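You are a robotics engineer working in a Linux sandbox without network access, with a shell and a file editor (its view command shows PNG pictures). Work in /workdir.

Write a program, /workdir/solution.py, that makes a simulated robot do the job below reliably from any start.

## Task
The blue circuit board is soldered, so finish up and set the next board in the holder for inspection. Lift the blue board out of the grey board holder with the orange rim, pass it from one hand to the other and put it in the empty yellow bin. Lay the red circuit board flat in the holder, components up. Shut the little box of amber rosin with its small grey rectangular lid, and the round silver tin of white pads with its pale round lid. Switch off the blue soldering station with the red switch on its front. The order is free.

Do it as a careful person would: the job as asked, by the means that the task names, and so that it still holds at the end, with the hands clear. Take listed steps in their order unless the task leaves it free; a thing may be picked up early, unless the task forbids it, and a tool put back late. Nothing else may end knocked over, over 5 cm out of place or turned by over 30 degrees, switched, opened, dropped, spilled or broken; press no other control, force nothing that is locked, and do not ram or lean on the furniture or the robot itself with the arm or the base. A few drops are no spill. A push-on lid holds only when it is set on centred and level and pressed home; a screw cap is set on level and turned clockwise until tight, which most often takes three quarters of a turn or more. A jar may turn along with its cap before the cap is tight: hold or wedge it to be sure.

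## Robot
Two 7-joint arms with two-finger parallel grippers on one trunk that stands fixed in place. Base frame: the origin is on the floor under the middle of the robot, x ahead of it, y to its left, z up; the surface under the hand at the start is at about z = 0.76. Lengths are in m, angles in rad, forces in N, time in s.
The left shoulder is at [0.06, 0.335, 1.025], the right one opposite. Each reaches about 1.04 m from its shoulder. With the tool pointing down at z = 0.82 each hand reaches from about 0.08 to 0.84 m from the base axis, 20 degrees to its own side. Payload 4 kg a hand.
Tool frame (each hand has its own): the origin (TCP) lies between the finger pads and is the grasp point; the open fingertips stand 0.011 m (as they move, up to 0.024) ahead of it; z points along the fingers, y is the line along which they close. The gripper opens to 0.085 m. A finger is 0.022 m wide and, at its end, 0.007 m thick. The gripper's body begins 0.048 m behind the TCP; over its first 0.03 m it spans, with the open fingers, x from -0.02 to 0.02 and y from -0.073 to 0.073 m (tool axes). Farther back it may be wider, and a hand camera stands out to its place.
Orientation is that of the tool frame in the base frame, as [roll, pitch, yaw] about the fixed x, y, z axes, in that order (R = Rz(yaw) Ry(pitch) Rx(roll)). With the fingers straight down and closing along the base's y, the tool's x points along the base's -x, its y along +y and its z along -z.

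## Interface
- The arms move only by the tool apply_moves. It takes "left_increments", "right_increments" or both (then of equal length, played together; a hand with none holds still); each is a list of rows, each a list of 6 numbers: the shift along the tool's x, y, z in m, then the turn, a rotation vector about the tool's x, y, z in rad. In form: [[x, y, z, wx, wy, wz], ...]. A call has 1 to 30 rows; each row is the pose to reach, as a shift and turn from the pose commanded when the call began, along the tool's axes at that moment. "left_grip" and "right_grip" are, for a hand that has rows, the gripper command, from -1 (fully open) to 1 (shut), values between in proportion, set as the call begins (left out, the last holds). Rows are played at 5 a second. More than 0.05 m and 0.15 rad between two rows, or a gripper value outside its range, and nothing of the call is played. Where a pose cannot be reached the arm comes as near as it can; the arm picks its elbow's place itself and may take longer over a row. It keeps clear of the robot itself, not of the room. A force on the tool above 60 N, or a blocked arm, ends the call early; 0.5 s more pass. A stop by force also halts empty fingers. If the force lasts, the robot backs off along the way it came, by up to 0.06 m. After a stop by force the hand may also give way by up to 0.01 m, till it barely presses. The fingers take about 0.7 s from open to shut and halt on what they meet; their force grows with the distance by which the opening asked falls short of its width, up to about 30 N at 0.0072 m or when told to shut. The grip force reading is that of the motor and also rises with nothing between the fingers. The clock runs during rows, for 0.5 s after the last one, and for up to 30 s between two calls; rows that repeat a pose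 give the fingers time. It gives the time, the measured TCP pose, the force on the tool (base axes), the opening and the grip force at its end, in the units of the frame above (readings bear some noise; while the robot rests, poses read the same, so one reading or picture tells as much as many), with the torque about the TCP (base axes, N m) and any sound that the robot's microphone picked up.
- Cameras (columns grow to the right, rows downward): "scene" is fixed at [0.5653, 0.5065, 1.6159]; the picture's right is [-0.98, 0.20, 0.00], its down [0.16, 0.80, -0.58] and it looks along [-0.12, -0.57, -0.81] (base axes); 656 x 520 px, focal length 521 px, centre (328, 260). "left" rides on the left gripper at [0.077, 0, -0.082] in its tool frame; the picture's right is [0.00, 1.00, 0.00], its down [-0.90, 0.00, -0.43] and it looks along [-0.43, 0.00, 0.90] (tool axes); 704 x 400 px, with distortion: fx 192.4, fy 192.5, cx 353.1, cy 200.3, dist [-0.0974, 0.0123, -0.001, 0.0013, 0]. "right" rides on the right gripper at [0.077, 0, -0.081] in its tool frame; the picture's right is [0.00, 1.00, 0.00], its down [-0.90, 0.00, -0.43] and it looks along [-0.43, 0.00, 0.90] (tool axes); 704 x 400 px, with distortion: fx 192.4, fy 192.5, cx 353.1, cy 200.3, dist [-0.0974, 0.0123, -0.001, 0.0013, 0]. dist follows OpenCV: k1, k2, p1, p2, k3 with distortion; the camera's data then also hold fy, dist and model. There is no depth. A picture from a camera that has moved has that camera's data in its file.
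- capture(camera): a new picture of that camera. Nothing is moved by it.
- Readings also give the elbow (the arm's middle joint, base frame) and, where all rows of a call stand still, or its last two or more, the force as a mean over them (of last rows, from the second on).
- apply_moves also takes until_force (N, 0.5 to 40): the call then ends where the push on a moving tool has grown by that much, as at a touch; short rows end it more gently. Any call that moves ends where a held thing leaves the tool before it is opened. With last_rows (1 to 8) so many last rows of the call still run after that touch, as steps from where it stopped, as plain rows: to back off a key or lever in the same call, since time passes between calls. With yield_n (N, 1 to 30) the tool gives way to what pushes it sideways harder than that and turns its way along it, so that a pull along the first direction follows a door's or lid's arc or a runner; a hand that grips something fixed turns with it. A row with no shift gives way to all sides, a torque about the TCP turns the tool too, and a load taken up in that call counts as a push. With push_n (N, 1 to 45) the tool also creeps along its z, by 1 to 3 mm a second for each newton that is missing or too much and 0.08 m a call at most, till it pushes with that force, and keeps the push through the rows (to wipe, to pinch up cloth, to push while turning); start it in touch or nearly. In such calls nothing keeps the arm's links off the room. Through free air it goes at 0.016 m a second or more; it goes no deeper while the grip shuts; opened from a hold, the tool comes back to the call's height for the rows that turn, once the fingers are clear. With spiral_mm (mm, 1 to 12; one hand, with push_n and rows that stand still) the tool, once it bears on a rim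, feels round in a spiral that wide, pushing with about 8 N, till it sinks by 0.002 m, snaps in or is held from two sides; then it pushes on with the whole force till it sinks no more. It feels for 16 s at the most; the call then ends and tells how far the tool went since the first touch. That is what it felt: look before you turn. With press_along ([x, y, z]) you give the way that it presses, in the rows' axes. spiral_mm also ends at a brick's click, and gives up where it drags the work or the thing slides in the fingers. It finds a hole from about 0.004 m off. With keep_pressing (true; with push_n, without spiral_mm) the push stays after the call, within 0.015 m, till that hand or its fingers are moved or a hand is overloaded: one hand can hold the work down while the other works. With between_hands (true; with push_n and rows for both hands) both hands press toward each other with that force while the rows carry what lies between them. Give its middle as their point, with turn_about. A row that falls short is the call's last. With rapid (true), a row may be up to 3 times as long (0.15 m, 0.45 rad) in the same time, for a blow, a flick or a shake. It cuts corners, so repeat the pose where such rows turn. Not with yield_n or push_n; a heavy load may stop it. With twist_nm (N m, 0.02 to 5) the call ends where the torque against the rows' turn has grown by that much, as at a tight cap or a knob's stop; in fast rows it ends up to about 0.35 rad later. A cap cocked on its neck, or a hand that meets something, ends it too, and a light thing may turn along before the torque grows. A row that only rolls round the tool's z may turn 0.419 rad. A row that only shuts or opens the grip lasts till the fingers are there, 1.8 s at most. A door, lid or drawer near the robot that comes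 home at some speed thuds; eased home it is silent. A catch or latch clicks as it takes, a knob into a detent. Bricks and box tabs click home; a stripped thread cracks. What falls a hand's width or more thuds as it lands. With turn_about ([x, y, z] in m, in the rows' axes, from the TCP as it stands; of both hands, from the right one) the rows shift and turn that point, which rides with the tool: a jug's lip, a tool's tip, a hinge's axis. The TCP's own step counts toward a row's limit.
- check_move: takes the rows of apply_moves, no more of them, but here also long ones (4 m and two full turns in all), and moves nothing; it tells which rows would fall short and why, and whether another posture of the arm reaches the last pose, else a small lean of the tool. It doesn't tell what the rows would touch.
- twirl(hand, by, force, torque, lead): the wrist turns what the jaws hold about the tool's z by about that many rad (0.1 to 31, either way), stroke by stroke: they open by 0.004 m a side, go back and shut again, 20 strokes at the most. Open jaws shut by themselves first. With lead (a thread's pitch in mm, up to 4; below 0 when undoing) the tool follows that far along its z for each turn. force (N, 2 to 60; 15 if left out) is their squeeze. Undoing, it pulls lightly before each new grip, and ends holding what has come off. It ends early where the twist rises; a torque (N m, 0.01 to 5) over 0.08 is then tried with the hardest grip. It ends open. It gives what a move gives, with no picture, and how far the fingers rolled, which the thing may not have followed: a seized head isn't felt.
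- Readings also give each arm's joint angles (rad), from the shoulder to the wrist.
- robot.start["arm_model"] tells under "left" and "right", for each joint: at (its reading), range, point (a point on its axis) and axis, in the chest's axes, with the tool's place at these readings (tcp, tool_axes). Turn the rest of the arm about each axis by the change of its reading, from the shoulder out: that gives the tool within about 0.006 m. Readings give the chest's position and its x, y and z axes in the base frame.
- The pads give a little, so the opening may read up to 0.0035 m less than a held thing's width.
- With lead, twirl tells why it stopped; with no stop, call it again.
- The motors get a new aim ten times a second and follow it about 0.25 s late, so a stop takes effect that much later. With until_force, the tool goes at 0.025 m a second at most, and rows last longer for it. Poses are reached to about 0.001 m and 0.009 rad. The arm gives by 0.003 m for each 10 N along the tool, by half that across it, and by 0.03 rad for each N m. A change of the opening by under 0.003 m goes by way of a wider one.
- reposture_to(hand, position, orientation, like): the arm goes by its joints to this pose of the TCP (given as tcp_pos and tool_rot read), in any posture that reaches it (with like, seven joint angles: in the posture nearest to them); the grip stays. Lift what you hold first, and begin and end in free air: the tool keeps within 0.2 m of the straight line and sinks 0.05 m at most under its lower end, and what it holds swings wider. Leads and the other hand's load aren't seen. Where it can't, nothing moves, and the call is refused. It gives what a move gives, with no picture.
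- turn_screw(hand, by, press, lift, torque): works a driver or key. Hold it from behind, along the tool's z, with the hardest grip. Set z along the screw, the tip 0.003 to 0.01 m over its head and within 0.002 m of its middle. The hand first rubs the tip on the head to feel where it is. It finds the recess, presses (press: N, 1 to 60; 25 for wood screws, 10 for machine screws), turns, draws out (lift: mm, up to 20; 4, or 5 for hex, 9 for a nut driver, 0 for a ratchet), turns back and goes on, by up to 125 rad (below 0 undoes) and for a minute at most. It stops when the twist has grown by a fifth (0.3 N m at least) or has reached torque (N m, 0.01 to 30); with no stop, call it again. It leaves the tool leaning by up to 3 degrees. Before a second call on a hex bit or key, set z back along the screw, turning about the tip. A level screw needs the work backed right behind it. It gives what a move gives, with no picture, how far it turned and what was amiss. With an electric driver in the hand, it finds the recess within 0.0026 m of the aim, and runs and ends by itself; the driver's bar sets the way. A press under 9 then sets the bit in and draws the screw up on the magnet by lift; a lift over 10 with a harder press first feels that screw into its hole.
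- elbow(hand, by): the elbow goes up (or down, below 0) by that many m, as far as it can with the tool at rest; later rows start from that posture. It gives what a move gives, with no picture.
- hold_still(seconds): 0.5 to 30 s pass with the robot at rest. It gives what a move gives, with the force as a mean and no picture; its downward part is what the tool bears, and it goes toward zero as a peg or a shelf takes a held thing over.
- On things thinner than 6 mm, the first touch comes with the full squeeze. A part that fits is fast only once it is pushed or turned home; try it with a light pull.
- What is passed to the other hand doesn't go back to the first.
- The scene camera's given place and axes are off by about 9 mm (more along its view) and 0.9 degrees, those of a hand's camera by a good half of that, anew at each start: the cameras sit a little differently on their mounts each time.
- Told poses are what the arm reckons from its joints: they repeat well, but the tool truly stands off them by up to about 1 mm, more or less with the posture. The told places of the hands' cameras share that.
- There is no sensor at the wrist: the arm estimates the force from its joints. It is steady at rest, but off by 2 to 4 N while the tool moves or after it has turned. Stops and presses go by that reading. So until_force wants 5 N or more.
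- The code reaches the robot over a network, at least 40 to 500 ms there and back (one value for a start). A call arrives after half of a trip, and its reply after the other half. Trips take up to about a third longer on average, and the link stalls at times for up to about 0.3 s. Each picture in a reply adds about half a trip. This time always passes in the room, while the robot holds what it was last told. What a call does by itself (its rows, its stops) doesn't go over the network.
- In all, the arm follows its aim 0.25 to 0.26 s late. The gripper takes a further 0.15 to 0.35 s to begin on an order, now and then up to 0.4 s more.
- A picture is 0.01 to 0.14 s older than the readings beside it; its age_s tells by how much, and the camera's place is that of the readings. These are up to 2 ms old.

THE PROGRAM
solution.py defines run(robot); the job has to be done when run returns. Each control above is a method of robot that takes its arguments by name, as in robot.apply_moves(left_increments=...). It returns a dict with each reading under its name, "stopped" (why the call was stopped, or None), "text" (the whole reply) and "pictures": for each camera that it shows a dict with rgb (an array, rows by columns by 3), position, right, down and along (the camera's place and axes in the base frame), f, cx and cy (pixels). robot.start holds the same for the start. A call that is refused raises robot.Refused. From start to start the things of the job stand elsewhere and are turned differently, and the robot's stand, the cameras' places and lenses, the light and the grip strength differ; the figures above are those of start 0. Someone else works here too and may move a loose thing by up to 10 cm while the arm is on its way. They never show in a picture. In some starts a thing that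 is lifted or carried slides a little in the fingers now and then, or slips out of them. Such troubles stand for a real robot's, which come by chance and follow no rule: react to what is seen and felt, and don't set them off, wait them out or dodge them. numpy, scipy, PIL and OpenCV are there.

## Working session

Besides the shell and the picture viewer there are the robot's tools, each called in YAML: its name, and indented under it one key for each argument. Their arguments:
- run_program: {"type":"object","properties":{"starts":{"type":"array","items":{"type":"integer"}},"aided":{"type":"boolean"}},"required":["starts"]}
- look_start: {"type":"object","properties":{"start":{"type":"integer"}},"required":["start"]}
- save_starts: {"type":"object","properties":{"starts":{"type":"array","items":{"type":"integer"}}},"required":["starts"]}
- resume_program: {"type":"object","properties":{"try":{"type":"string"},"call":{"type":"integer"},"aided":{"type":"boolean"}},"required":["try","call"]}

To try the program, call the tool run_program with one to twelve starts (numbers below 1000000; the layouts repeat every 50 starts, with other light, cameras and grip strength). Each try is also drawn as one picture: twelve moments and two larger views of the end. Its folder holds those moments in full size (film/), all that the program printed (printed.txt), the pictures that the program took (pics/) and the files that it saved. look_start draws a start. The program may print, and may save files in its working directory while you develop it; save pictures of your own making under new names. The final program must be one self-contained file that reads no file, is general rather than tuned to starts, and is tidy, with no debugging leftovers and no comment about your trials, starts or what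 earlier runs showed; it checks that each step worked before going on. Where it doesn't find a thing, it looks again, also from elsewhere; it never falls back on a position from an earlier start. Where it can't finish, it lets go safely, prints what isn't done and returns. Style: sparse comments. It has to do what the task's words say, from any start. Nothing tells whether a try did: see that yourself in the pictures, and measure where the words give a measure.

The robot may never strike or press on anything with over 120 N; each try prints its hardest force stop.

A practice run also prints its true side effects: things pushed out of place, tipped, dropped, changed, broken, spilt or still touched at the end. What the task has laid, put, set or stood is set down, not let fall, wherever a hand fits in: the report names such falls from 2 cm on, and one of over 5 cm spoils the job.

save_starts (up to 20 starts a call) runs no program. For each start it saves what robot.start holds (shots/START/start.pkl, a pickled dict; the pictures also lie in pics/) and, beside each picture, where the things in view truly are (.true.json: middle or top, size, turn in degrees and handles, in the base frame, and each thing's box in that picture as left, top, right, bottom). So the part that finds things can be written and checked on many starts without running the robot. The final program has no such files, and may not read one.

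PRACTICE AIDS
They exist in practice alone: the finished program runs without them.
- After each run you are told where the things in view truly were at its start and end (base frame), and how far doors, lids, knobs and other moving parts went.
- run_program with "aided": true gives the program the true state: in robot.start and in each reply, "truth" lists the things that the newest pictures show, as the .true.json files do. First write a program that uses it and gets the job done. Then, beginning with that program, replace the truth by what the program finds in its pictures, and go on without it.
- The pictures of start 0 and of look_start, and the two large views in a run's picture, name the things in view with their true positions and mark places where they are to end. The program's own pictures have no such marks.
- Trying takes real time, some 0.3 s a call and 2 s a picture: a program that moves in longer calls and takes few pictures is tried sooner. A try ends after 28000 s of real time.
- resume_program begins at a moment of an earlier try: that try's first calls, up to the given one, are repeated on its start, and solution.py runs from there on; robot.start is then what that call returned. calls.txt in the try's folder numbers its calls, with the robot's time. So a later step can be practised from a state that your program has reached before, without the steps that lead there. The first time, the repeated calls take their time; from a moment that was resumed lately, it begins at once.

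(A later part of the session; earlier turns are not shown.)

```bash
cd /workdir && cat src/g_job.py; cat dev/off.py dev/wrap.py dev/log.py; cat mk.sh ed.py lg.sh res.py
```

```text
# ---------------------------------------------------------------- the job

def capacitor_grips(board, tilts=(0.0,)):
    """Grips on a board's capacitor and their costs: best is to close toward the board's middle."""
    spot = capacitor(board)
    ways = [(swing, tilt) for tilt in tilts for swing in np.arange(24) * PI / 12]
    grips = [down(spot + (0, 0, 0.004 + 0.005 * abs(tilt)), bearing(spot) + PI / 2 + swing, tilt)
             @ shift(-0.006 * np.sign(tilt), 0, -tip(0.008)) for swing, tilt in ways]
    return grips, [abs(np.sin(swing)) + 10 * abs(tilt) for swing, tilt in ways]


class Job(Bench):
    def __init__(self, robot):
        super().__init__(robot)
        self.passed = False
        self.tries = 0

    def take_stock(self):
        for hand in (self.right, self.left):
            self.park(hand)
            if not hand.survey:
                self.survey(hand)
        views = self.left.survey + self.right.survey
        for thing in (STATION, HOLDER, BLUE, RED, BIN, TIN, TIN_LID, ROSIN, ROSIN_LID):
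            self.recognise(views, thing, *WHOLE_BENCH)
        monitor = find_monitor(views)
        if monitor is not None:
            self.places[MONITOR] = monitor

    def switch_off(self):
        station = self.whereabouts(STATION)
        hand = self.use(self.left)
        station = station @ turn(z=PI if station[0, 0] < 0 else 0)
        front = station @ shift(0.002 - STATION.half[0], 0, 0.045) @ turn(y=-PI / 2)

        def look_at_front(sideways):
            self.travel(hand, station @ down((-0.15, sideways, 0.09), PI, -1.0), 0.085)
            return self.look(hand)

        def glow(view):
            display = fuse([view], grid(front @ shift(0.025), (0.012, 0.035), 0.001), lambda rgb: rgb[..., 0] - rgb[..., 2])
            return np.mean(display > 60)

        views = [look_at_front(sideways) for sideways in (0.02, -0.04)]
        if self.tries and glow(views[-1]) < 0.02:
            return
        switch, share = search(views, SWITCH, front @ shift(-0.012), (0.008, 0.045), (0.02, 0.02, 0.004, 0.001, 0.001, 0.5))
        if share < SWITCH.sure:
            raise Setback("the red switch could not be made out")
        off_side = at(switch, (0, 0, SWITCH.top)) - (0, 0, 0.006)
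        touch = down(off_side, yaw_of(station) + PI, -0.9) @ shift(-0.011, 0, -tip(0))
        inward = station[:3, 0]
        hand.move(shift(*-0.04 * inward) @ shift(z=0.02) @ touch, opening=0)
        hand.move(shift(*-0.012 * inward) @ touch)
        hand.feel(shift(*0.012 * inward) @ touch, 8 + 3 * self.tries, 0.001)
        hand.play(hand.line(shift(*-0.05 * inward) @ shift(z=0.02) @ touch, 0.015))
        if glow(look_at_front(-0.04)) > 0.02:
            raise Setback("the station's display is still lit")

    def pass_blue_board(self):
        giver, taker = self.use(self.right), self.left
        if not giver.load:
            grips, costs = capacitor_grips(BLUE, (0.0, 0.15, -0.15, 0.3, -0.3))
            self.pick(giver, BLUE, grips, 0.018, 0.008, costs)
        take = down((0.022, 0, 0.001), 0, -0.95) @ shift(z=-0.009)
        backed = shift(z=-0.06)
        options = []
        for z, x, y, yaw in itertools.product((0.045, 0.065, 0.085), (0.42, 0.49), (0.03, -0.03, -0.09), (1.57, 2.0, 1.2)):
            board = shift(x, y, TABLE + z) @ turn(z=yaw)
            below = min(thing.distance(pose, at(at_height(board, TABLE))) for thing, pose in self.places.items() if thing is not BLUE)
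            options.append((z - 0.2 * min(below, 0.06) + 0.002 * abs(yaw - 1.57), board))
        board = next((board for _, board in sorted(options, key=lambda option: option[0])
                      if self.clearance([board @ take, board @ take @ backed], 0.07, (BLUE,)) > 0.008
                      and giver.reaches(board @ inv(giver.held)) and taker.reaches(board @ take, board @ take @ backed)), None)
        if board is None:
            raise Setback("there is no room to pass the blue board")
        self.carry(giver, board @ inv(giver.held))
        self.measure_load(giver, self.look(giver))
        self.travel(taker, giver.pose @ giver.held @ take @ backed, 0.068)
        self.measure_load(giver, self.look(giver))
        board = giver.pose @ giver.held
        seen, share = fit([self.look(taker)], BLUE, board, (0.002, 0.002, 0.0005, 0.002, 0.002, 0.01))
        board = seen if share > BLUE.sure else board
        if taker.feel(board @ take, 8, 0.005) or abs(taker.grip(0) - 2 * BLUE.half[1]) > 0.004:
            taker.grip(0.068)
            taker.move(taker.aim @ backed)
            raise Setback("the second hand did not get the blue board")
        taker.load, taker.held, taker.held_width = BLUE, inv(taker.pose) @ board, taker.width
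        self.passed = True
        self.let_go(giver)
        giver.move(shift(*-0.08 * board[:3, 0]) @ shift(z=0.03) @ giver.aim)

    def pose_in_bin(self, hand, bin_pose):
        """The tool pose that brings the board to the bin's floor as level as the walls allow."""
        corners = at(hand.held, np.array([(x, y, 0) for x in (-1, 1) for y in (-1, 1)]) * (*BLUE.half, 0))
        shape = np.vstack([hand_points(hand.width + 0.011), corners])
        for pitch, along, yaw in itertools.product(np.arange(0, 1.0, 0.05), (0, -0.02, -0.035), (0, PI, 0.3, PI - 0.3, PI / 2, -PI / 2)):
            frame = turn(z=yaw) @ shift(along) @ turn(y=-pitch) @ inv(hand.held)
            frame = shift(z=BIN_FLOOR - at(frame, corners)[:, 2].min()) @ frame
            points = at(frame, shape)
            inside = (BIN.half - 0.011 - abs(points[:, :2])).min(1) > 0
            clear = np.where(inside, points[:, 2] > BIN_FLOOR - 1e-4, points[:, 2] > BIN.top + 0.006)
            if clear.all() and hand.reaches(bin_pose @ frame, shift(z=0.08) @ bin_pose @ frame):
                return bin_pose @ frame
        raise Setback("the hand does not fit into the bin")

    def bin_blue_board(self):
        if not self.passed:
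            self.pass_blue_board()
        hand = self.use(self.left)
        if not hand.load:
            grips, costs = capacitor_grips(BLUE)
            self.pick(hand, BLUE, grips, 0.018, 0.008, costs)
        goal = self.pose_in_bin(hand, self.whereabouts(BIN))
        self.carry(hand, shift(z=0.068) @ goal)
        bin_pose = self.confirm(hand, BIN)
        goal = self.pose_in_bin(hand, bin_pose)
        self.carry(hand, shift(z=0.068) @ goal)
        if not hand.feel(shift(z=0.008) @ goal, 8, 0.005):
            hand.feel(shift(z=-0.006) @ goal)
        if not self.check_load(hand) or hand.pose[2, 3] > goal[2, 3] + 0.01:
            raise Setback("the blue board was not brought to the bin's floor")
        self.let_go(hand)
        board = self.recognise(self.inspect(hand, at(self.places[BLUE])), BLUE, at(bin_pose)[:2], 0.08, askew=True)
        if board is None or (abs(at(inv(bin_pose) @ board)[:2]) > BIN.half).any():
            raise Setback("the blue board is not seen in the bin")

    def confirm(self, hand, target):
        """One picture before setting down: how the load sits, and where its target stands now."""
        view = self.look(hand)
        self.measure_load(hand, view)
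        view.hide(at(view.tool @ hand.held, hand.load.outline(64)[0] * 1.1))
        pose, share = fit([view], target, self.places[target])
        if share < 0.85 * target.sure:
            if self.recognise([view], target, at(pose)[:2], 0.13) is None:
                self.locate(hand, target)
            raise Setback(f"the {target.name} is no longer where it was")
        self.places[target] = pose
        return pose

    def lean_red_board(self, hand):
        """Set the board down with one long edge in the pocket and the other on the rim."""
        leaning = shift(0, 0.0028 - RED.half[1], BED) @ turn(x=0.1) @ shift(y=RED.half[1])
        if not hand.load:
            grips, costs = capacitor_grips(RED)
            self.pick(hand, RED, grips, 0.018, 0.008, costs)
        ways = [turn(z=yaw) @ leaning for yaw in (0, PI)]
        holder = self.whereabouts(HOLDER)
        index = self.choose(hand, [holder @ way @ inv(hand.held) for way in ways], 0.02, (RED, HOLDER))
        if index is None:
            self.put_back(hand)
            raise Setback("the holder cannot be reached with this grip")
        self.carry(hand, self.peek_pose(hand, shift(z=0.026) @ holder @ ways[index] @ inv(hand.held)))
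        holder = self.confirm(hand, HOLDER)
        self.carry(hand, shift(z=0.016) @ holder @ ways[index] @ inv(hand.held))
        self.measure_load(hand, self.look(hand))
        goal = holder @ ways[index] @ inv(hand.held)
        hand.settle(shift(z=0.01) @ goal)
        hand.feel(shift(z=-0.012) @ hand.aim, step=0.0015)
        if self.check_load(hand):
            self.let_go(hand)

    def peek_pose(self, hand, above):
        """A pose near `above` in which the load does not hide what is under that pose."""
        yaw = hand.chain.split(above)[5]
        reach = 2 * hand.load.half[1] + 0.008
        for swing in (0, 0.6, -0.6, 1.2, -1.2, 1.6, -1.6):
            frame = shift(*at(turn(z=yaw + swing), (reach, 0, 0))) @ above
            if self.clearance([frame], hand.width, (hand.load,), at(hand.held, hand.load.outline(24)[0])) > 0.007 and hand.reaches(frame):
                return frame
        return shift(*at(turn(z=yaw), (0.02, 0, 0.07))) @ above

    def seat_red_board(self):
        if HOLDER.distance(self.whereabouts(HOLDER), at(self.whereabouts(BLUE))) < 0.005:
            raise Setback("the holder is not empty")
        hand = self.hand_for(RED, HOLDER)
        if hand.load or HOLDER.distance(self.places[HOLDER], at(self.places[RED])) > 0.005:
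            self.lean_red_board(hand)
        fingers = [down((0, 0, tip(0)), yaw) for yaw in (0, PI)]
        index = self.choose(hand, [shift(z=0.04) @ self.places[HOLDER] @ frame for frame in fingers], 0, (RED, HOLDER))
        yaw = yaw_of(self.places[HOLDER]) + PI * (index or 0)
        holder, views = self.locate(hand, HOLDER, yaw)
        board, share = search(views, RED, holder @ shift(z=BED + 0.002), 0.02, ASKEW)
        lies = inv(holder) @ board if share > 0.4 else None
        if lies is None or abs(lies[0, 3]) > 0.0065 or abs(lies[1, 3]) > 0.009 or abs(lies[1, 0]) > 0.15:
            self.lean_red_board(hand)
            raise Setback("the red board lay askew on the holder")
        side = np.sign(lies[1, 3] - 0.03 * lies[1, 2])
        yaw = yaw_of(holder) + PI * round(wrap(yaw - yaw_of(holder)) / PI)

        def fingertips(y, z):
            return down(at(holder, (lies[0, 3], side * (y + 0.007), z + tip(0))), yaw)

        edge = RED.half[1] + abs(lies[1, 3])
        self.travel(hand, fingertips(edge - 0.006, 0.028), 0)
        hand.feel(fingertips(edge - 0.006, 0.016), step=0.001)
        level = max(hand.pose[2, 3] - tip(0) - holder[2, 3] - 0.0011, 0.0192)
        hand.move(fingertips(edge + 0.004, level + 0.004))
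        hand.move(fingertips(edge + 0.004, level), 0.002)
        hand.feel(fingertips(RED.half[1] - 0.003, level), 8, 0.001)
        hand.move(fingertips(0.007, 0.028))
        hand.feel(fingertips(0.007, 0.010), 10, 0.0015)
        height = hand.pose[2, 3] - tip(0) - holder[2, 3]
        hand.rise(SAFE)
        if height > BED + RED.top + 0.002:
            raise Setback("the red board still rests on the rim")
        holder, views = self.locate(hand, HOLDER, yaw)
        board, share = fit(views, RED, holder @ shift(lies[0, 3], 0, BED))
        if share < 0.4 or abs(at(inv(holder) @ board)[1]) > 0.0015:
            raise Setback("the red board is not seen in the pocket")

    def shut(self, vessel, lid, seat):
        """Set the lid on, centred and level, and press until it snaps home."""
        hand = self.hand_for(vessel, lid)
        if not hand.load:
            if lid.round:
                grips = [down((0, 0, tip(0.063)), yaw) for yaw in np.arange(16) * PI / 8]
                self.pick(hand, lid, grips, 0.072, 0.063)
            else:
                ways = [(down((0, 0, tip(width)), yaw), width) for yaw, width in zip(np.arange(4) * PI / 2, (0.017, 0.034) * 2)]
                frames = [self.places[vessel] @ shift(z=seat) @ grip for grip, _ in ways]
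                index = self.choose(hand, frames, 0.04, (vessel, lid), [0.5 * frame[0, 0] for frame in frames])
                if index is None:
                    raise Setback(f"there is no room above the {vessel.name}")
                width = ways[index][1]
                self.pick(hand, lid, [grip for grip, _ in ways[index % 2::2]], width + 0.01, width)
        ways = [turn(z=yaw) @ shift(z=seat) for yaw in np.arange(0, 2 * PI, PI / 8 if lid.round else PI)]
        frames = [self.places[vessel] @ way @ inv(hand.held) for way in ways]
        index = self.choose(hand, frames, hand.width + 0.011, (vessel, lid), None if lid.round else [0.5 * frame[0, 0] for frame in frames])
        if index is None:
            self.put_back(hand)
            raise Setback(f"the {vessel.name} cannot be reached with this grip")
        self.carry(hand, self.peek_pose(hand, shift(z=0.04 - seat) @ frames[index]))
        goal = self.confirm(hand, vessel) @ ways[index] @ inv(hand.held)
        self.carry(hand, shift(z=0.04 - seat) @ goal)
        hand.settle(shift(z=0.006) @ goal)
        hand.heard.clear()
        if not hand.feel(shift(z=-0.011) @ hand.aim, step=0.001) or not self.check_load(hand):
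            raise Setback(f"the {lid.name} did not meet the {vessel.name}")
        hand.press(15)
        if not any("snap" in sound for sound in hand.heard):
            hand.play(hand.line(shift(z=0.025) @ hand.aim, 0.005))
            raise Setback(f"the {lid.name} did not snap home")
        self.let_go(hand)
        pose, share = fit(self.inspect(hand, at(self.places[vessel])), lid, self.places[vessel] @ shift(z=seat))
        if "pop" in hand.heard[-1] or share < 0.5 or norm((at(pose) - at(self.places[vessel]))[:2]) > 0.004:
            raise Setback(f"the {lid.name} is not seen on the {vessel.name}")

    def shut_tin(self):
        self.shut(TIN, TIN_LID, 0.023)

    def shut_rosin(self):
        self.shut(ROSIN, ROSIN_LID, 0.013)

    def attempt(self, step, task):
        """Try a step until it has worked; if it will not, free the hands and say so."""
        for self.tries in range(6):
            try:
                return step()
            except Setback as setback:
                print(f"{task}: {setback}")
                for hand in self.hands:
                    self.check_load(hand)
        print("NOT DONE:", task)
        for hand in self.hands:
            if hand.load:
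                self.put_back(hand)


def run(robot):
    job = Job(robot)
    job.attempt(job.take_stock, "look over the bench")
    job.attempt(job.switch_off, "switch off the soldering station")
    job.attempt(job.shut_tin, "shut the tin")
    job.attempt(job.bin_blue_board, "put the blue board in the bin")
    job.attempt(job.seat_red_board, "lay the red board in the holder")
    job.attempt(job.shut_rosin, "shut the rosin box")
    job.attempt(lambda: [job.park(hand) for hand in job.hands], "take the hands away")
import pickle,glob,os,sys,time
for f in sorted(glob.glob('/workdir/src/[a-z]_*.py')): exec(compile(open(f).read(),f,'exec'),globals())
def load(run,cal=True):
    S=pickle.load(open(run+'/shots.pkl','rb')); H={}
    mf=run+'/mount.pkl'; M=pickle.load(open(mf,'rb')) if os.path.exists(mf) else {}
    for c in('left','right'):
        h=Hand.__new__(Hand); h.side=c; h.mount=M.get(c,np.zeros(6)); H[c]=h
    def mk():
        V=[]
        for s in S:
            if s['cam']=='scene': continue
            h=H[s['cam']]; h.readings=s['state']; v=View(h,{**s,'rgb':cv2.imdecode(s['rgb'],1)}); v.s=s; v.cam=s['cam']; v.who=s['who']; v.n=s['n']; V.append(v)
        return V
    V=mk()
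    if not M and cal:
        for c in H: H[c].mount=M[c]=calibrate([v for v in V if v.cam==c and 'survey' in v.who][:8])
        pickle.dump(M,open(mf,'wb')); V=mk()
    return V
def tframe(t): return shift(t['centre'][0],t['centre'][1],t['foot_top_z'][0])@turn(z=np.radians(t.get('yaw') or 0))
def show(ims,cols,name='a',sc=1):
    ims=[np.clip(i,0,255).astype(np.uint8) for i in ims]; ims=[cv2.cvtColor(i,cv2.COLOR_GRAY2RGB) if i.ndim==2 else i for i in ims]
    if sc!=1: ims=[cv2.resize(i,None,fx=sc,fy=sc,interpolation=cv2.INTER_CUBIC if sc>1 else cv2.INTER_AREA) for i in ims]
    h=max(i.shape[0] for i in ims)+2;w=max(i.shape[1] for i in ims)+2
    W=np.zeros((h*((len(ims)+cols-1)//cols),w*cols,3),np.uint8)
    for k,i in enumerate(ims): W[h*(k//cols):h*(k//cols)+i.shape[0],w*(k%cols):w*(k%cols)+i.shape[1]]=i
    cv2.imwrite(f'/workdir/v/{name}.png',W[...,::-1])
import json
NAMES={BLUE:'blue power board',RED:'salvaged circuit board',HOLDER:'board holder',BIN:'yellow parts bin',TIN:'alcohol pad tin',TIN_LID:'alcohol tin lid',ROSIN:'rosin box',ROSIN_LID:'rosin box lid'}
def bench(s):
    sys.path.insert(0,'/workdir'); from summ import truth
    class R: start=pickle.load(open(f'/workdir/shots/{s}/start.pkl','rb'))
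    J=Job(R); T=truth(s); o=shift(*np.array(T['board holder bed']['top'][:2])-[0.58,0.07]); J.o=o
    for t in(RED,BIN,TIN,ROSIN): J.places[t]=at_height(tframe(T[NAMES[t]]),TABLE)
    J.places[BIN]=J.places[BIN]@turn(z=PI/2)
    J.places[HOLDER]=o@shift(.58,.07,TABLE)@turn(z=-PI/2); J.places[BLUE]=J.places[HOLDER]@shift(z=BED)
    J.places[TIN_LID]=o@shift(.32,.07,TABLE); J.places[ROSIN_LID]=o@shift(.59,-.28,TABLE)@turn(z=PI/2)
    J.places[STATION]=o@shift(.812,.121,TABLE); J.places[MONITOR]=o@shift(.804,-.169,.81)@turn(z=-.08)@shift(.013,-.23)
    return J

_run=run
_NAMES={'blue board':'blue power board','red board':'salvaged circuit board','board holder':'board holder','yellow bin':'yellow parts bin','tin':'alcohol pad tin','tin lid':'alcohol tin lid','rosin box':'rosin box','rosin lid':'rosin box lid','red switch':'soldering station switch','brush':'dust brush'}
def run(robot):
    global print, fit
    L=Log(robot); _p=print; last={}
    def print(*a):
        if str(a[0]).strip(): L.say('!!',*a)
        _p(*a)
    def cmp(tag,thing,pose):
        n=_NAMES.get(thing.name); x=''
        if pose is None: return L.say('  ##',tag,thing.name,'NONE',last.pop(thing,None))
        if n in L.T:
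            t=L.T[n]; h=(t.get('size') or [0,0,0])[2]
            x='ERR %.1f %.1f %.1f yaw %.1f truetilt %s'%(*(at(pose,(0,0,h/2))-t['centre'])*1000,0 if thing.round else np.degrees(wrap(4*(yaw_of(pose)-np.radians(t.get('yaw') or 0)))/4),t.get('tilt'))
        L.say('  ##',tag,thing.name,'%.1f %.1f %.1f yaw %.1f tilt %.1f'%(*at(pose)*1000,np.degrees(yaw_of(pose)),np.degrees(tilt_of(pose))),x,'shares',last.pop(thing,[])[:8])
    _f=fit
    def fit(views,thing,*a,**k):
        o=_f(views,thing,*a,**k); last.setdefault(thing,[]).append(round(float(o[1]),2))
        who=_tb.extract_stack()[-2].name
        if who not in('search','<listcomp>','measure_load'): cmp('fit:'+who,thing,o[0])
        return o
    _r=Bench.recognise
    def rec(s,views,thing,*a,**k):
        o=_r(s,views,thing,*a,**k); cmp('rec',thing,o); return o
    Bench.recognise=rec
    _m=Bench.measure_load
    def ml(s,hand,*a,**k):
        h0=hand.held; o=_m(s,hand,*a,**k); L.say('  ## slid',(six_of(hand.held@inv(h0))[3:]*57.3).round(1),((at(hand.held)-at(h0))*1000).round(1)); cmp('held',hand.load,hand.pose@hand.held); return o
    Bench.measure_load=ml
    try: _run(L)
    except Exception: L.say(_tb.format_exc())
    finally:
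        for n in _NAMES.values():
            if n in L.T: L.true(n)
        L.close()

import pickle as _pk, sys as _sys, traceback as _tb
class Log:
    def __init__(s, robot):
        s.r=robot; s.start=robot.start; s.Refused=robot.Refused; s.T={}; s.shots=[]; s.state=dict(robot.start); s.n=0; s.note(robot.start)
        s.f=open('log.txt','w')
    def note(s,o):
        for t in o.get('truth') or []: s.T[t['name']]=t
    def say(s,*a):
        s.f.write(' '.join(map(str,a))+'\n'); s.f.flush()
    def true(s,n,say=True):
        t=s.T[n]
        if say: s.say('   TRUE',n,[t.get(k) for k in('centre','yaw','tilt','foot_top_z','now')])
        return shift(t['centre'][0],t['centre'][1],t['foot_top_z'][0] if 'foot_top_z' in t else t['centre'][2])@turn(z=np.radians(t.get('yaw') or 0))
    def __getattr__(s,name):
        def f(**k):
            s.n+=1
            who='<'.join(x.name for x in _tb.extract_stack()[-2:-8:-1] if x.name not in('call','play','run','<module>','<lambda>','<listcomp>','_run_code','go','attempt','rec','ml','_run_module_code','run_path','main'))
            try: o=getattr(s.r,name)(**k)
            except Exception as e:
                s.say(s.n,who,'REFUSED',e); raise
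            s.note(o); s.state.update(o)
            if name=='capture':
                c=k['camera']; p=dict(o['pictures'][c]); p['rgb']=cv2.imencode('.png',np.asarray(p['rgb']))[1]; p.update(cam=c,n=s.n,who=who,truth=dict(s.T),state={a:b for a,b in s.state.items() if a not in('pictures','text','arm_model','truth')})
                s.shots.append(p); s.say(s.n,'PIC',c,who)
            else:
                h=k.get('hand') or ('left' if 'left_increments' in k else 'right')
                ex=[l[:110] for l in o['text'].split('\n') if l.strip() and not l.startswith(('t:','left_','right_','chest','left joints','right joints','truth'))]
                s.say(s.n,'%.0fs'%o['t'],h[0],who,' '.join('%.1f'%(x*1000) for x in o[h+'_tcp_pos']),'|',*['%.2f'%x for x in o[h+'_tool_rot']],'F',*o[h+'_ft_force'],'w %.1f'%(o[h+'_width']*1000),'q',*['%.1f'%x for x in o[h+'_joint angles']],*ex)
            return o
        return f
    def close(s):
        _pk.dump(s.shots,open('shots.pkl','wb')); s.f.close(); print(' '*3000)
cd /workdir; if [ "$1" = final ]; then cat src/[a-z]_*.py > solution.py; else cat src/[a-z]_*.py dev/log.py dev/wrap.py $1 > solution.py; fi; python3 -c "import solution"
import glob
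def rep(a,b,count=1):
    hits=[f for f in sorted(glob.glob('/workdir/src/*.py')) if a in open(f).read()]
    assert len(hits)==1,(hits,a)
    s=open(hits[0]).read(); assert count==0 or s.count(a)==count,(s.count(a),a)
    open(hits[0],'w').write(s.replace(a,b))
def fn(name,new):
    """replace the def (method or function) called name"""
    import re
    for f in sorted(glob.glob('/workdir/src/*.py')):
        L=open(f).read().split('\n')
        for i,l in enumerate(L):
            m=re.match(r'( *)def '+name+r'\(',l)
            if m:
                ind=len(m[1]); j=i+1
                while j<len(L) and (not L[j].strip() or len(L[j])-len(L[j].lstrip())>ind): j+=1
                while not L[j-1].strip(): j-=1
                L[i:j]=new.strip('\n').split('\n') if new else []
                if not new: del L[i]
                open(f,'w').write('\n'.join(L)); return
    raise KeyError(name)
# lg.sh run from to
awk -v a=$2 -v b=$3 '{ if ($1 ~ /^[0-9]+$/) n=$1; if (n>=a && n<=b) print }' runs/$1/log.txt | sed -e 's/stopped in row/STOP/' -e 's/(left hand)://;s/(right hand)://' -e 's/the force on the tool changed by as much as was asked.*/touch/' | cut -c1-${4:-200}
import sys,glob,re,ast,numpy as np
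for n in sys.argv[1:]:
  for d in sorted(glob.glob(f'runs/{int(n):03d}_*')):
    try: L=open(d+'/log.txt').read().split('\n')
    except OSError: print(d,open(d+'/printed.txt').read().strip()); continue
    T={}; last=''
    out=[]
    for l in L:
        m=re.match(r'   TRUE (.*?) (\[\[.*)',l)
        if m: T[m[1]]=ast.literal_eval(m[2])
        if re.match(r'\d+ \d+s',l): last=' '.join(l.split()[:2])
        if l.startswith('!!'): out.append(f'    [{last}] '+l[3:150])
        if 'Error' in l: out.append('    '+l)
    c=lambda k:np.array(T[k][0]) if k in T else np.full(3,np.nan)
    r=lambda v:' '.join('%.0f'%(x*1000) for x in v)
    print(d[5:],last,'| blue',r(c('blue power board')-c('yellow parts bin')),'| red',r(c('salvaged circuit board')-c('board holder')),T['salvaged circuit board'][2],'| tin',r(c('alcohol tin lid')-c('alcohol pad tin')),'| rosin',r(c('rosin box lid')-c('rosin box')),'| sw',T['soldering station switch'][4])
    if out: print('\n'.join(out))
```

```bash
cd /workdir && cat dev/e22.py dev/e23.py dev/t6.py; ls runs dev shots | head -150
```

```text
def run(robot):
    L=Log(robot); B=Bench(L); h=B.right
    try:
        o=shift(*np.array(L.T['board holder bed']['top'][:2])-[0.58,0.07])
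        M=o@shift(.804,-.169,.81)@turn(z=-.08); ash=at(o,(.72,-.361,0))
        B.park(B.left); B.park(h)
        for name,S,length,r,w,rt in (('cross screwdriver',o@shift(.683,.06,TABLE)@turn(z=np.radians(82)),.148,.008,.016,.002),):
            g=shift(-length/2)@down((.017,0,.001),PI,-1.05)@shift(.011,0,-tip(w))
            h.swing(at_height(S@g,.89)); h.move(shift(z=.03)@S@g,opening=w+.012); B.look(h); L.say(L.T.get(name))
            h.move(shift(z=.008)@S@g); h.feel(S@g); h.grip(0); held=inv(h.pose)@S@shift(length/2,0,r-rt)
            h.move(shift(z=.012)@h.aim,.005); h.rise(.9); B.look(h); L.say(L.T.get(name), at(h.pose@held,(-length/2,0,0)))
            for k in range(4):
                L.capture(camera='scene'); box=L.true('rosin box'); b=at(box)
                d=(b-ash)[:2]; yaw=min(-.08,bearing(d)-np.arcsin(min(1,.108/norm(d))))
                u=at(inv(M),b)[0]; deep=u/np.cos(yaw+.08)
                if u<0: break
                over=min(.03,length-.012-deep); beta=.17
                L.say('## stroke',k,'yaw',yaw,'deep',deep,'over',over)
                def P(x,z): return shift(*b)@turn(z=yaw)@shift(x,0,z)@turn(y=beta)@inv(held)
                if k==0: h.move(shift(-.06,-.1)@h.aim); h.swing(at_height(P(-deep-.02,0),.9))
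                else: h.move(at_height(P(-deep-.02,0),h.aim[2,3]))
                h.move(P(-deep-.005,.04)); h.feel(P(over,.016),6,.005); L.capture(camera='scene'); L.true('rosin box')
                z=.013-.003-max(0,over-.012)*beta
                h.move(P(over,z),.002); L.capture(camera='scene'); L.true('rosin box'); L.say(L.T.get(name))
                h.move(P(over-.05,z-.002),.004); L.capture(camera='scene'); L.true('rosin box'); L.say(L.T.get(name))
                h.move(P(over-.05,.02),.004); h.move(P(-deep-.06,.045)); B.look(h)
    except Exception: L.say(_tb.format_exc())
    L.close()
def run(robot):
    L=Log(robot); B=Bench(L); h=B.right
    try:
        o=shift(*np.array(L.T['board holder bed']['top'][:2])-[0.58,0.07])
        M=o@shift(.804,-.169,TABLE)@turn(z=-.08)
        for x in (B.right,B.left): B.park(x); B.survey(x)
        B.use(h)
        for p,y,t in (((-.1,.09,.13),PI,-.6),((0,.09,.11),PI,-.75),((.05,.09,.09),PI,-.85),((-.1,.09,.13),PI,-.6),((-.12,-.03,.12),PI,-.9),((-.17,-.04,.13),0,0),((-.1,-.04,.055),0.5,.75),((-.05,-.04,.05),0.5,.8),((-.17,-.04,.13),0.5,0.2)):
            f=M@down(p,y if y else .5,t)
            if h.reaches(f): h.swing(f); B.look(h)
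            else: L.say('unreachable',p)
        for n in L.T: L.say(L.T[n])
    except Exception: L.say(_tb.format_exc())
    L.close()
exec(open('/workdir/dev/off.py').read())
V=load('runs/017_start21')[16:]
g=lambda im:255*(np.clip(im,0,255)/255)**.6
show([g(V[i].rgb) for i in (1,2,6,7)],2,'a')
dev:
ba0.py
base0.py
cam0.py
e1.py
e2.py
e20.py
e21.py
e22.py
e23.py
e3.py
kin0.py
log.py
m1.py
mon.py
off.py
t0.py
t1.py
t2.py
t3.py
t4.py
t5.py
t6.py
wrap.py
x0.py

runs:
003_start0
004_start0
005_start0
006_start0
006_start1
006_start4
007_start0
007_start1
007_start4
008_start1
009_start107
009_start13
009_start170
009_start33
009_start5
009_start52
009_start67
009_start9
010_start0
010_start33
011_start0
012_start1
012_start19
012_start2
012_start33
012_start4
012_start8
013_start33
014_start1
014_start19
014_start33
015_start26
016_start30
017_start21
017_start30

shots:
0
1
10
11
12
13
14
15
16
17
18
19
2
20
21
22
23
24
25
26
27
28
29
3
30
31
32
33
34
35
36
37
38
39
4
5
6
7
8
9
```

```bash
cd /workdir && sed -i 's/(1,2,6,7)/(1,2,5,6)/' dev/t6.py && python3 dev/t6.py && grep -n "unreach\|PIC" runs/017_start21/log.txt | tail -12
```

```text
67:67 PIC left look<look_past_load<survey
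70:70 PIC left look<look_past_load<survey
74:74 PIC left look<look_past_load<survey
88:88 PIC right look<_run_module_as_main
90:90 PIC right look<_run_module_as_main
92:92 PIC right look<_run_module_as_main
95:95 PIC right look<_run_module_as_main
97:97 PIC right look<_run_module_as_main
98:unreachable (-0.17, -0.04, 0.13)
105:104 PIC right look<_run_module_as_main
107:106 PIC right look<_run_module_as_main
108:unreachable (-0.17, -0.04, 0.13)
```

View /workdir/v/a.png

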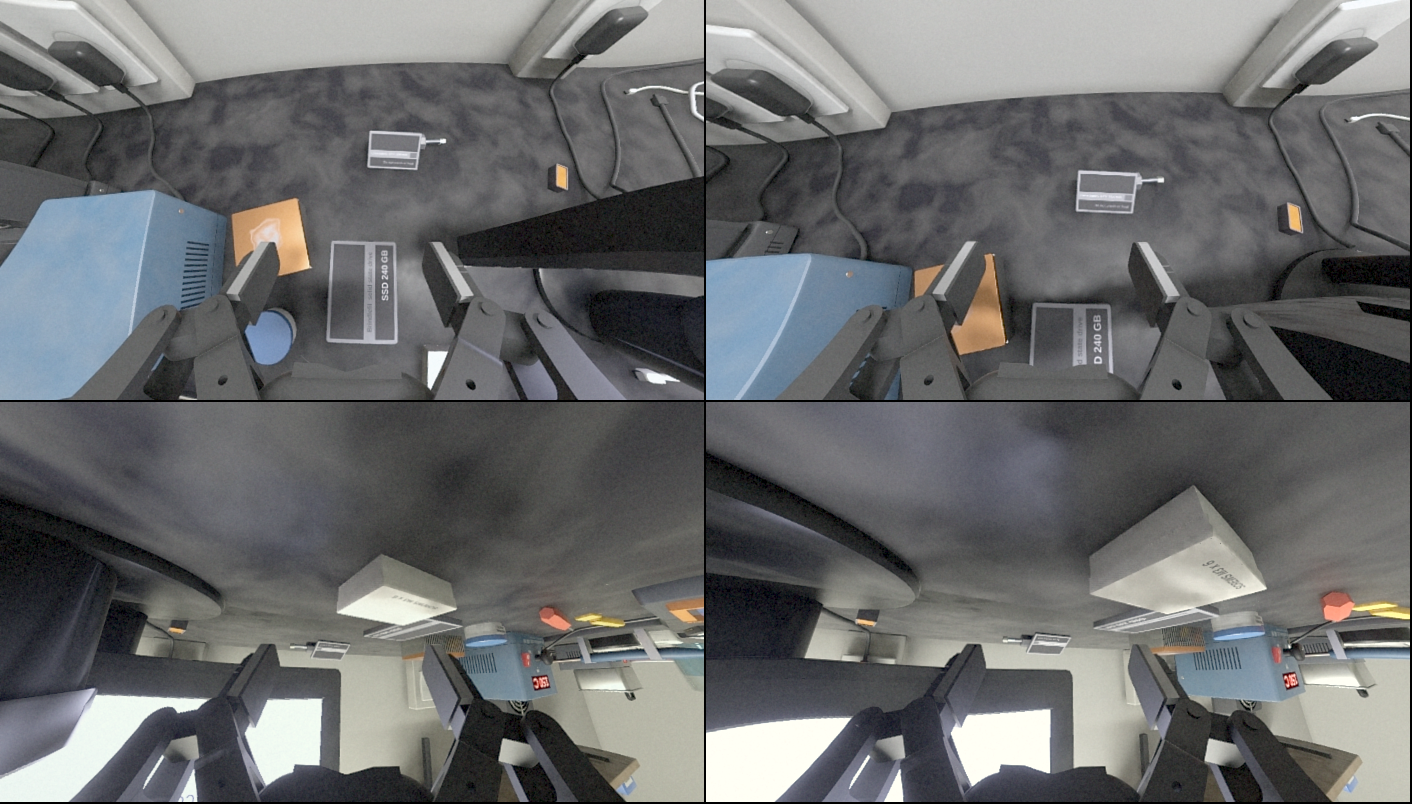

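```bash
cd /workdir && cat dev/m1.py; echo ------; cat dev/mon.py; echo -----; cat dev/t5.py; echo ----; cat summ.py | head -40; sed -n 1,200p runs/016_start30/log.txt | cut -c1-220 | tail -50
```

```text
import sys; sys.path[:0]=['dev','.']
from cam0 import *
from PIL import Image
fix={'left':np.array([2.24,1.92,8.52,-3.26,2.69,1.25])/1000,'right':np.array([-0.25,-2.23,5.34,-5.86,-2.8,-0.04])/1000}
S=pickle.load(open('runs/004_start0/shots.pkl','rb'));S3=pickle.load(open('runs/003_start0/shots.pkl','rb'))
Rr=[V(s,fix['right']) for s in S if s['cam']=='right'];L=[V(s,fix['left']) for s in S if s['cam']=='left']
R3=[V(s,fix['right']) for s in S3 if s['cam']=='right'];L3=[V(s,fix['left']) for s in S3 if s['cam']=='left']
vs=[Rr[6],Rr[7],Rr[8],Rr[9],Rr[10],L[9]]
def T(n,*pts):
    v=[vs[int(x//985)+2*int(y//560)] for x,y in pts]; u=[((x%985)/1.4-.14,(y%560)/1.4-.14) for x,y in pts]
    P=tri(v,u); print(n,P.round(4),[(a.proj(P)-b).round(1).tolist() for a,b in zip(v,u)])
def Pl(n,z,*pts):
    print(n,[vs[int(x//985)+2*int(y//560)].plane([((x%985)/1.4,(y%560)/1.4)],z)[0,:2].round(3).tolist() for x,y in pts])
def grid(im,res,step=0.01):
    im=im.copy();n=im.shape[0]//2;k=int(round(step/res))
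    for i in range(n%k,im.shape[0],k):
        im[i,::4]=(0,255,0) if i!=n else (255,0,255); im[::4,i]=(0,255,0) if i!=n else (255,0,255)
    return im
if __name__=='__main__':
    T('screen bl',(482,184),(1363,291),(583,838),(1711,965),(1521,1381))
    T('screen br',(882,223),(1731,311),(1706,1272))
    T('frame bl',(464,208),(1354,304),(555,872),(1655,946),(1503,1414))
    T('ashtray hole',(698,260),(1526,355),(875,925),(1668,1340))
    T('ashtray front notch',(718,297),(1527,393))
    T('ashtray left notch',(657,228),(1490,325),(806,886))
    T('carton far left',(436,288),(526,972),(1547,1512))
    T('station top fr',(211,229),(1139,316),(213,877))
    T('station top br',(269,140),(1212,247),(305,778),(1352,823),(192,1445),(1136,1511))
    T('station top fl',(108,226),(1056,316),(90,871),(1118,953))
    T('heatsink far right',(362,178),(412,825),(1472,877),(465,1543),(1326,1466))
    T('thing far left',(432,143),(485,790),(1554,832),(1370,1377))
    T('ssd far right',(436,218),(502,873),(1578,953),(1449,1454))
    T('paste',(305,270),(1220,356),(1395,1036))
    Pl('foot',0.768,(572,255),(590,222),(600,297),(650,325),(700,328),(1451,365),(1480,410),(1540,421),(1590,412))
    Pl('ssd',0.767,(436,218),(388,215),(355,287),(417,290))
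    Pl('thing',0.768,(1554,832),(1613,840),(1607,880),(1549,872),(1640,856))
    Pl('heatsink',0.785,(1398,880),(1472,877),(1474,953),(1385,954))
    v=vs[1]; 
    for x,y in((1273,23),(1283,61),(1236,0)):
        r=v.rays([((x-985)/1.4,y/1.4)])[0]; print(v.p+r*(0.806-v.p[0])/r[0])
    v=vs[5]
    for x,y in((1485,1400),(1503,1414)):
        r=v.rays([((x-985)/1.4,(y-1120)/1.4)])[0]; print(v.p+r*(-0.17-v.p[1])/r[1])
    res=0.0002
    ims=[grid(L3[1].top((0.58,0.07),0.06,res,z)[0],res) for z in (0.7757,0.779,0.7847)]+[grid(L3[10].top((0.366,-0.043),0.06,res,z)[0],res) for z in (0.7616,0.7707)]+[grid(L3[7].top((0.448,0.087),0.06,res,0.782)[0],res)]
    Image.fromarray(np.vstack([np.hstack(ims[:3]),np.hstack(ims[3:])])).save('v/a.png')
------
import sys; sys.path[:0]=['dev','.']
from cam0 import *
from summ import truth
def sv(s,c='scene'):
    st=pickle.load(open(f'shots/{s}/start.pkl','rb')); v=V(st['pictures'][c])
    o=np.array(truth(s)['board holder bed']['top'])-[0.58,0.07,0.774]
    v.p=v.p-o; v.o=o; v.st=st
    return v
if __name__=='__main__':
    def T(n,d):
        vs=[sv(s) for s in d]; P=tri(vs,list(d.values())); print(n,P.round(3),[ (v.proj(P)-u).round(0).tolist() for v,u in zip(vs,d.values())])
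    T('front bottom left',{0:(139,246),12:(135,250),21:(1476-1312,227),24:(117,732-520),17:(1190-656,337),27:(1839-1312,901-520)})
    T('front top left',{0:(84,140),12:(102,104),21:(1445-1312,106),24:(63,568-520),17:(1234-656,189),27:(1876-1312,712-520)})
    T('ashtray top',{0:(174,161),12:(170,178),21:(1521-1312,153),24:(165,652-520),17:(1188-656,422),27:(1784-1312,941-520)})
    T('station top front right',{0:(163,338),12:(173,312),21:(1484-1312,306),24:(125,808-520),17:(1110-656,231),27:(1753-1312,756-520)})
    T('station top back right',{0:(98,346),12:(86,321),21:(1407-1312,306),24:(13,816-520),17:(1180-656,232),27:(1832-1312,757-520)})
    T('station top front left',{0:(166,395),12:(184,371),21:(1487-1312,359),24:(120,872-520),17:(1102-656,213),27:(1749-1312,727-520)})
    T('thing',{0:(75,283),12:(60,290),21:(1407-1312,257),24:(20,770-520),26:(1178-656,985-520)})
    T('ssd',{0:(154,293),12:(151,296),21:(1483-1312,276),24:(120,789-520),17:(1154-656,326),27:(1807-1312,851-520)})
    T('heatsink',{0:(121,329),17:(1169-656,285),27:(1821-1312,806-520),26:(1162-656,877-520)})
    T('paste',{0:(172,326),17:(1122-656,289),27:(1770-1312,811-520),21:(1496-1312,307)})
    print([sv(s).K[0,0] for s in range(10)])
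-----
exec(open('dev/off.py').read())
N={BLUE:'blue power board',RED:'salvaged circuit board',HOLDER:'board holder',BIN:'yellow parts bin',TIN:'alcohol pad tin',TIN_LID:'alcohol tin lid',ROSIN:'rosin box',ROSIN_LID:'rosin box lid',STATION:None}
O={th:[] for th in N}
for r in sorted(glob.glob('runs/009*')):
    V=load(r); S=[v for v in V if 'survey' in v.who]
    for th,n in N.items():
        vs=[v for v in V if n and v.s.get('tag')==n]
        T=tframe((vs or S)[-1].s['truth'][n]) if n else shift(*(at(tframe(S[-1].s['truth']['board holder']))+(0.232,0.052,0)))
        vs=vs or best_views(S,T)
        p,q=fit(vs,th,T@nudge([0.001,-0.001,0,0,0,0.02])); q2=fit(best_views(S,T),th,T)[1]
        E=[find_edges(v,th,p,3) for v in vs]
        def mis(x):
            o=[]
            for v,(P,px,nn,ok) in zip(vs,E):
                Q=P.copy(); Q[:,:2]*=1+x[3:5]/th.half; Q[P[:,2]!=th.top,2]+=x[5]
                o.append(((v.project(at(p@shift(x[0],x[1])@turn(z=x[2]),Q))-px)*nn).sum(1)[ok])
            return np.r_[np.concatenate(o),x*10]
        x=least_squares(mis,np.zeros(6),loss='cauchy',f_scale=0.7,x_scale=0.01).x
        O[th].append('%s q %.2f %.2f e %4.1f %4.1f %4.1f size %.1f %.1f skirt %.1f'%(r[14:].ljust(4),q,q2,*(at(p)-at(T))*1000,*(2*(th.half+x[3:5])*1000),x[5]*1000))
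for th in O: print(th.name); print('\n'.join(O[th]))
----
import json,glob,sys,pickle
import numpy as np
def truth(s):
    T={}
    for c in ('scene','left','right'):
        for t in json.load(open(f'shots/{s}/pics/000_{c}.true.json'))['things']:
            T.setdefault(t['name'],t)
    return T
if __name__=='__main__':
    S=sorted(int(p.split('/')[1]) for p in glob.glob('shots/*'))
    A={s:truth(s) for s in S}
    names=sorted({n for s in S for n in A[s]})
    for n in names:
        print(n)
        for s in S:
            t=A[s].get(n)
            if t: print('  ',s,{k:v for k,v in t.items() if k not in('name','box','corners','moves')}.values())
    for s in S:
        st=pickle.load(open(f'shots/{s}/start.pkl','rb'))
        print(s,st['left_tcp_pos'],st['right_tcp_pos'],st['chest position'],st['chest axes'][0],st['pictures']['scene']['position'],st['pictures']['scene']['along'],st['pictures']['left']['f'],st['pictures']['right']['f'])
   TRUE rosin box [[0.933, -0.237, 0.766], 60.0, 0, [0.76, 0.773], None]
44 79s r move 823.8 -213.2 808.6 | 3.14 -0.88 -0.22 F 0.3 0.9 -0.1 w 18.0 q 0.6 1.1 0.6 1.5 -0.1 -0.0 -0.7
45 PIC scene _run_module_as_main
   TRUE rosin box [[0.933, -0.237, 0.766], 60.0, 0, [0.76, 0.773], None]
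{'name': 'cross screwdriver', 'centre': [0.891, -0.228, 0.784], 'size': [0.144, 0.018, 0.016], 'yaw': -12.0, 'tilt': 7, 'foot_top_z': [0.767, 0.8]}
46 83s r move 774.8 -202.2 806.5 | -3.14 -0.88 -0.22 F 1.3 -0.3 -0.7 w 18.0 q 0.8 1.1 0.7 1.6 -0.1 -0.1 -0.7
47 PIC scene _run_module_as_main
   TRUE rosin box [[0.933, -0.237, 0.766], 60.0, 0, [0.76, 0.773], None]
{'name': 'cross screwdriver', 'centre': [0.842, -0.217, 0.781], 'size': [0.144, 0.018, 0.016], 'yaw': -12.0, 'tilt': 7, 'foot_top_z': [0.765, 0.798]}
48 85s r move 775.0 -202.1 821.8 | 3.14 -0.88 -0.22 F -0.8 -1.3 -1.5 w 18.0 q 0.8 1.0 0.7 1.6 -0.1 -0.1 -0.7
49 87s r move 649.0 -174.5 846.6 | 3.14 -0.88 -0.22 F -0.1 -0.2 0.2 w 18.0 q 1.1 0.9 0.8 2.0 -0.2 -0.2 -0.7
50 PIC right look<_run_module_as_main
51 PIC scene _run_module_as_main
   TRUE rosin box [[0.933, -0.237, 0.766], 60.0, 0, [0.76, 0.773], None]
## stroke 2 yaw -0.22148527675238977 deep 0.08906726046853108 over 0.03
52 89s r move 688.6 -183.2 846.6 | 3.14 -0.88 -0.22 F 1.3 0.2 0.6 w 18.0 q 1.0 0.9 0.8 1.9 -0.1 -0.2 -0.7
53 90s r move 702.7 -186.0 841.4 | 3.14 -0.88 -0.22 F 1.3 -0.5 -1.0 w 18.0 q 0.9 0.9 0.8 1.9 -0.1 -0.2 -0.7
54 96s r feel 824.0 -213.5 817.5 | 3.14 -0.88 -0.22 F -1.4 -0.8 0.2 w 18.0 q 0.6 1.1 0.6 1.5 -0.1 -0.0 -0.7
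55 PIC scene _run_module_as_main
   TRUE rosin box [[0.933, -0.237, 0.766], 60.0, 0, [0.76, 0.773], None]
56 98s r move 824.2 -213.3 808.3 | 3.14 -0.88 -0.22 F -0.6 -0.2 1.1 w 18.0 q 0.6 1.1 0.6 1.5 -0.1 -0.0 -0.7
57 PIC scene _run_module_as_main
   TRUE rosin box [[0.933, -0.237, 0.766], 60.0, 0, [0.76, 0.773], None]
{'name': 'cross screwdriver', 'centre': [0.891, -0.228, 0.783], 'size': [0.144, 0.018, 0.016], 'yaw': -12.0, 'tilt': 7, 'foot_top_z': [0.767, 0.8]}
58 102s r move 774.8 -202.3 806.1 | 3.14 -0.88 -0.22 F 0.4 0.3 0.4 w 18.0 q 0.8 1.1 0.7 1.6 -0.1 -0.1 -0.7
59 PIC scene _run_module_as_main
   TRUE rosin box [[0.933, -0.237, 0.766], 60.0, 0, [0.76, 0.773], None]
{'name': 'cross screwdriver', 'centre': [0.842, -0.217, 0.782], 'size': [0.144, 0.018, 0.016], 'yaw': -12.0, 'tilt': 7, 'foot_top_z': [0.765, 0.798]}
60 104s r move 775.0 -202.3 822.0 | 3.14 -0.88 -0.22 F -1.3 -0.8 -0.5 w 18.0 q 0.8 1.0 0.7 1.6 -0.1 -0.1 -0.7
61 106s r move 648.8 -174.6 846.9 | 3.14 -0.88 -0.22 F 0.5 0.3 -0.3 w 18.0 q 1.1 0.9 0.8 2.0 -0.2 -0.2 -0.7
62 PIC right look<_run_module_as_main
63 PIC scene _run_module_as_main
   TRUE rosin box [[0.933, -0.237, 0.766], 60.0, 0, [0.76, 0.773], None]
## stroke 3 yaw -0.22148527675238977 deep 0.08906726046853108 over 0.03
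64 108s r move 687.7 -183.3 846.4 | 3.14 -0.88 -0.22 F -0.8 -0.2 -0.1 w 18.0 q 1.0 0.9 0.8 1.9 -0.2 -0.2 -0.7
65 109s r move 702.8 -185.8 841.6 | 3.14 -0.88 -0.22 F -1.0 -0.4 0.4 w 18.0 q 0.9 0.9 0.8 1.9 -0.2 -0.2 -0.7
66 115s r feel 823.7 -213.4 817.2 | 3.14 -0.88 -0.22 F -0.9 0.8 -0.2 w 18.0 q 0.6 1.1 0.6 1.5 -0.1 -0.0 -0.6
67 PIC scene _run_module_as_main
   TRUE rosin box [[0.933, -0.237, 0.766], 60.0, 0, [0.76, 0.773], None]
68 117s r move 823.9 -213.5 807.9 | 3.14 -0.88 -0.22 F 0.2 0.1 0.8 w 18.0 q 0.6 1.1 0.6 1.5 -0.1 -0.0 -0.6
69 PIC scene _run_module_as_main
   TRUE rosin box [[0.933, -0.237, 0.766], 60.0, 0, [0.76, 0.773], None]
{'name': 'cross screwdriver', 'centre': [0.891, -0.229, 0.783], 'size': [0.144, 0.018, 0.016], 'yaw': -12.0, 'tilt': 7, 'foot_top_z': [0.766, 0.8]}
70 121s r move 774.9 -202.7 806.7 | 3.14 -0.88 -0.22 F 1.7 0.4 -0.4 w 18.0 q 0.7 1.1 0.7 1.6 -0.1 -0.1 -0.6
71 PIC scene _run_module_as_main
   TRUE rosin box [[0.933, -0.237, 0.766], 60.0, 0, [0.76, 0.773], None]
{'name': 'cross screwdriver', 'centre': [0.842, -0.218, 0.782], 'size': [0.144, 0.018, 0.016], 'yaw': -12.0, 'tilt': 7, 'foot_top_z': [0.765, 0.799]}
72 123s r move 775.0 -202.9 821.9 | 3.14 -0.88 -0.22 F 1.0 0.3 -2.1 w 18.0 q 0.7 1.0 0.7 1.6 -0.1 -0.1 -0.6
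73 125s r move 648.6 -175.0 846.6 | 3.14 -0.88 -0.22 F 2.2 -0.3 -0.5 w 18.0 q 1.1 0.9 0.8 2.0 -0.1 -0.2 -0.7
74 PIC right look<_run_module_as_main
```

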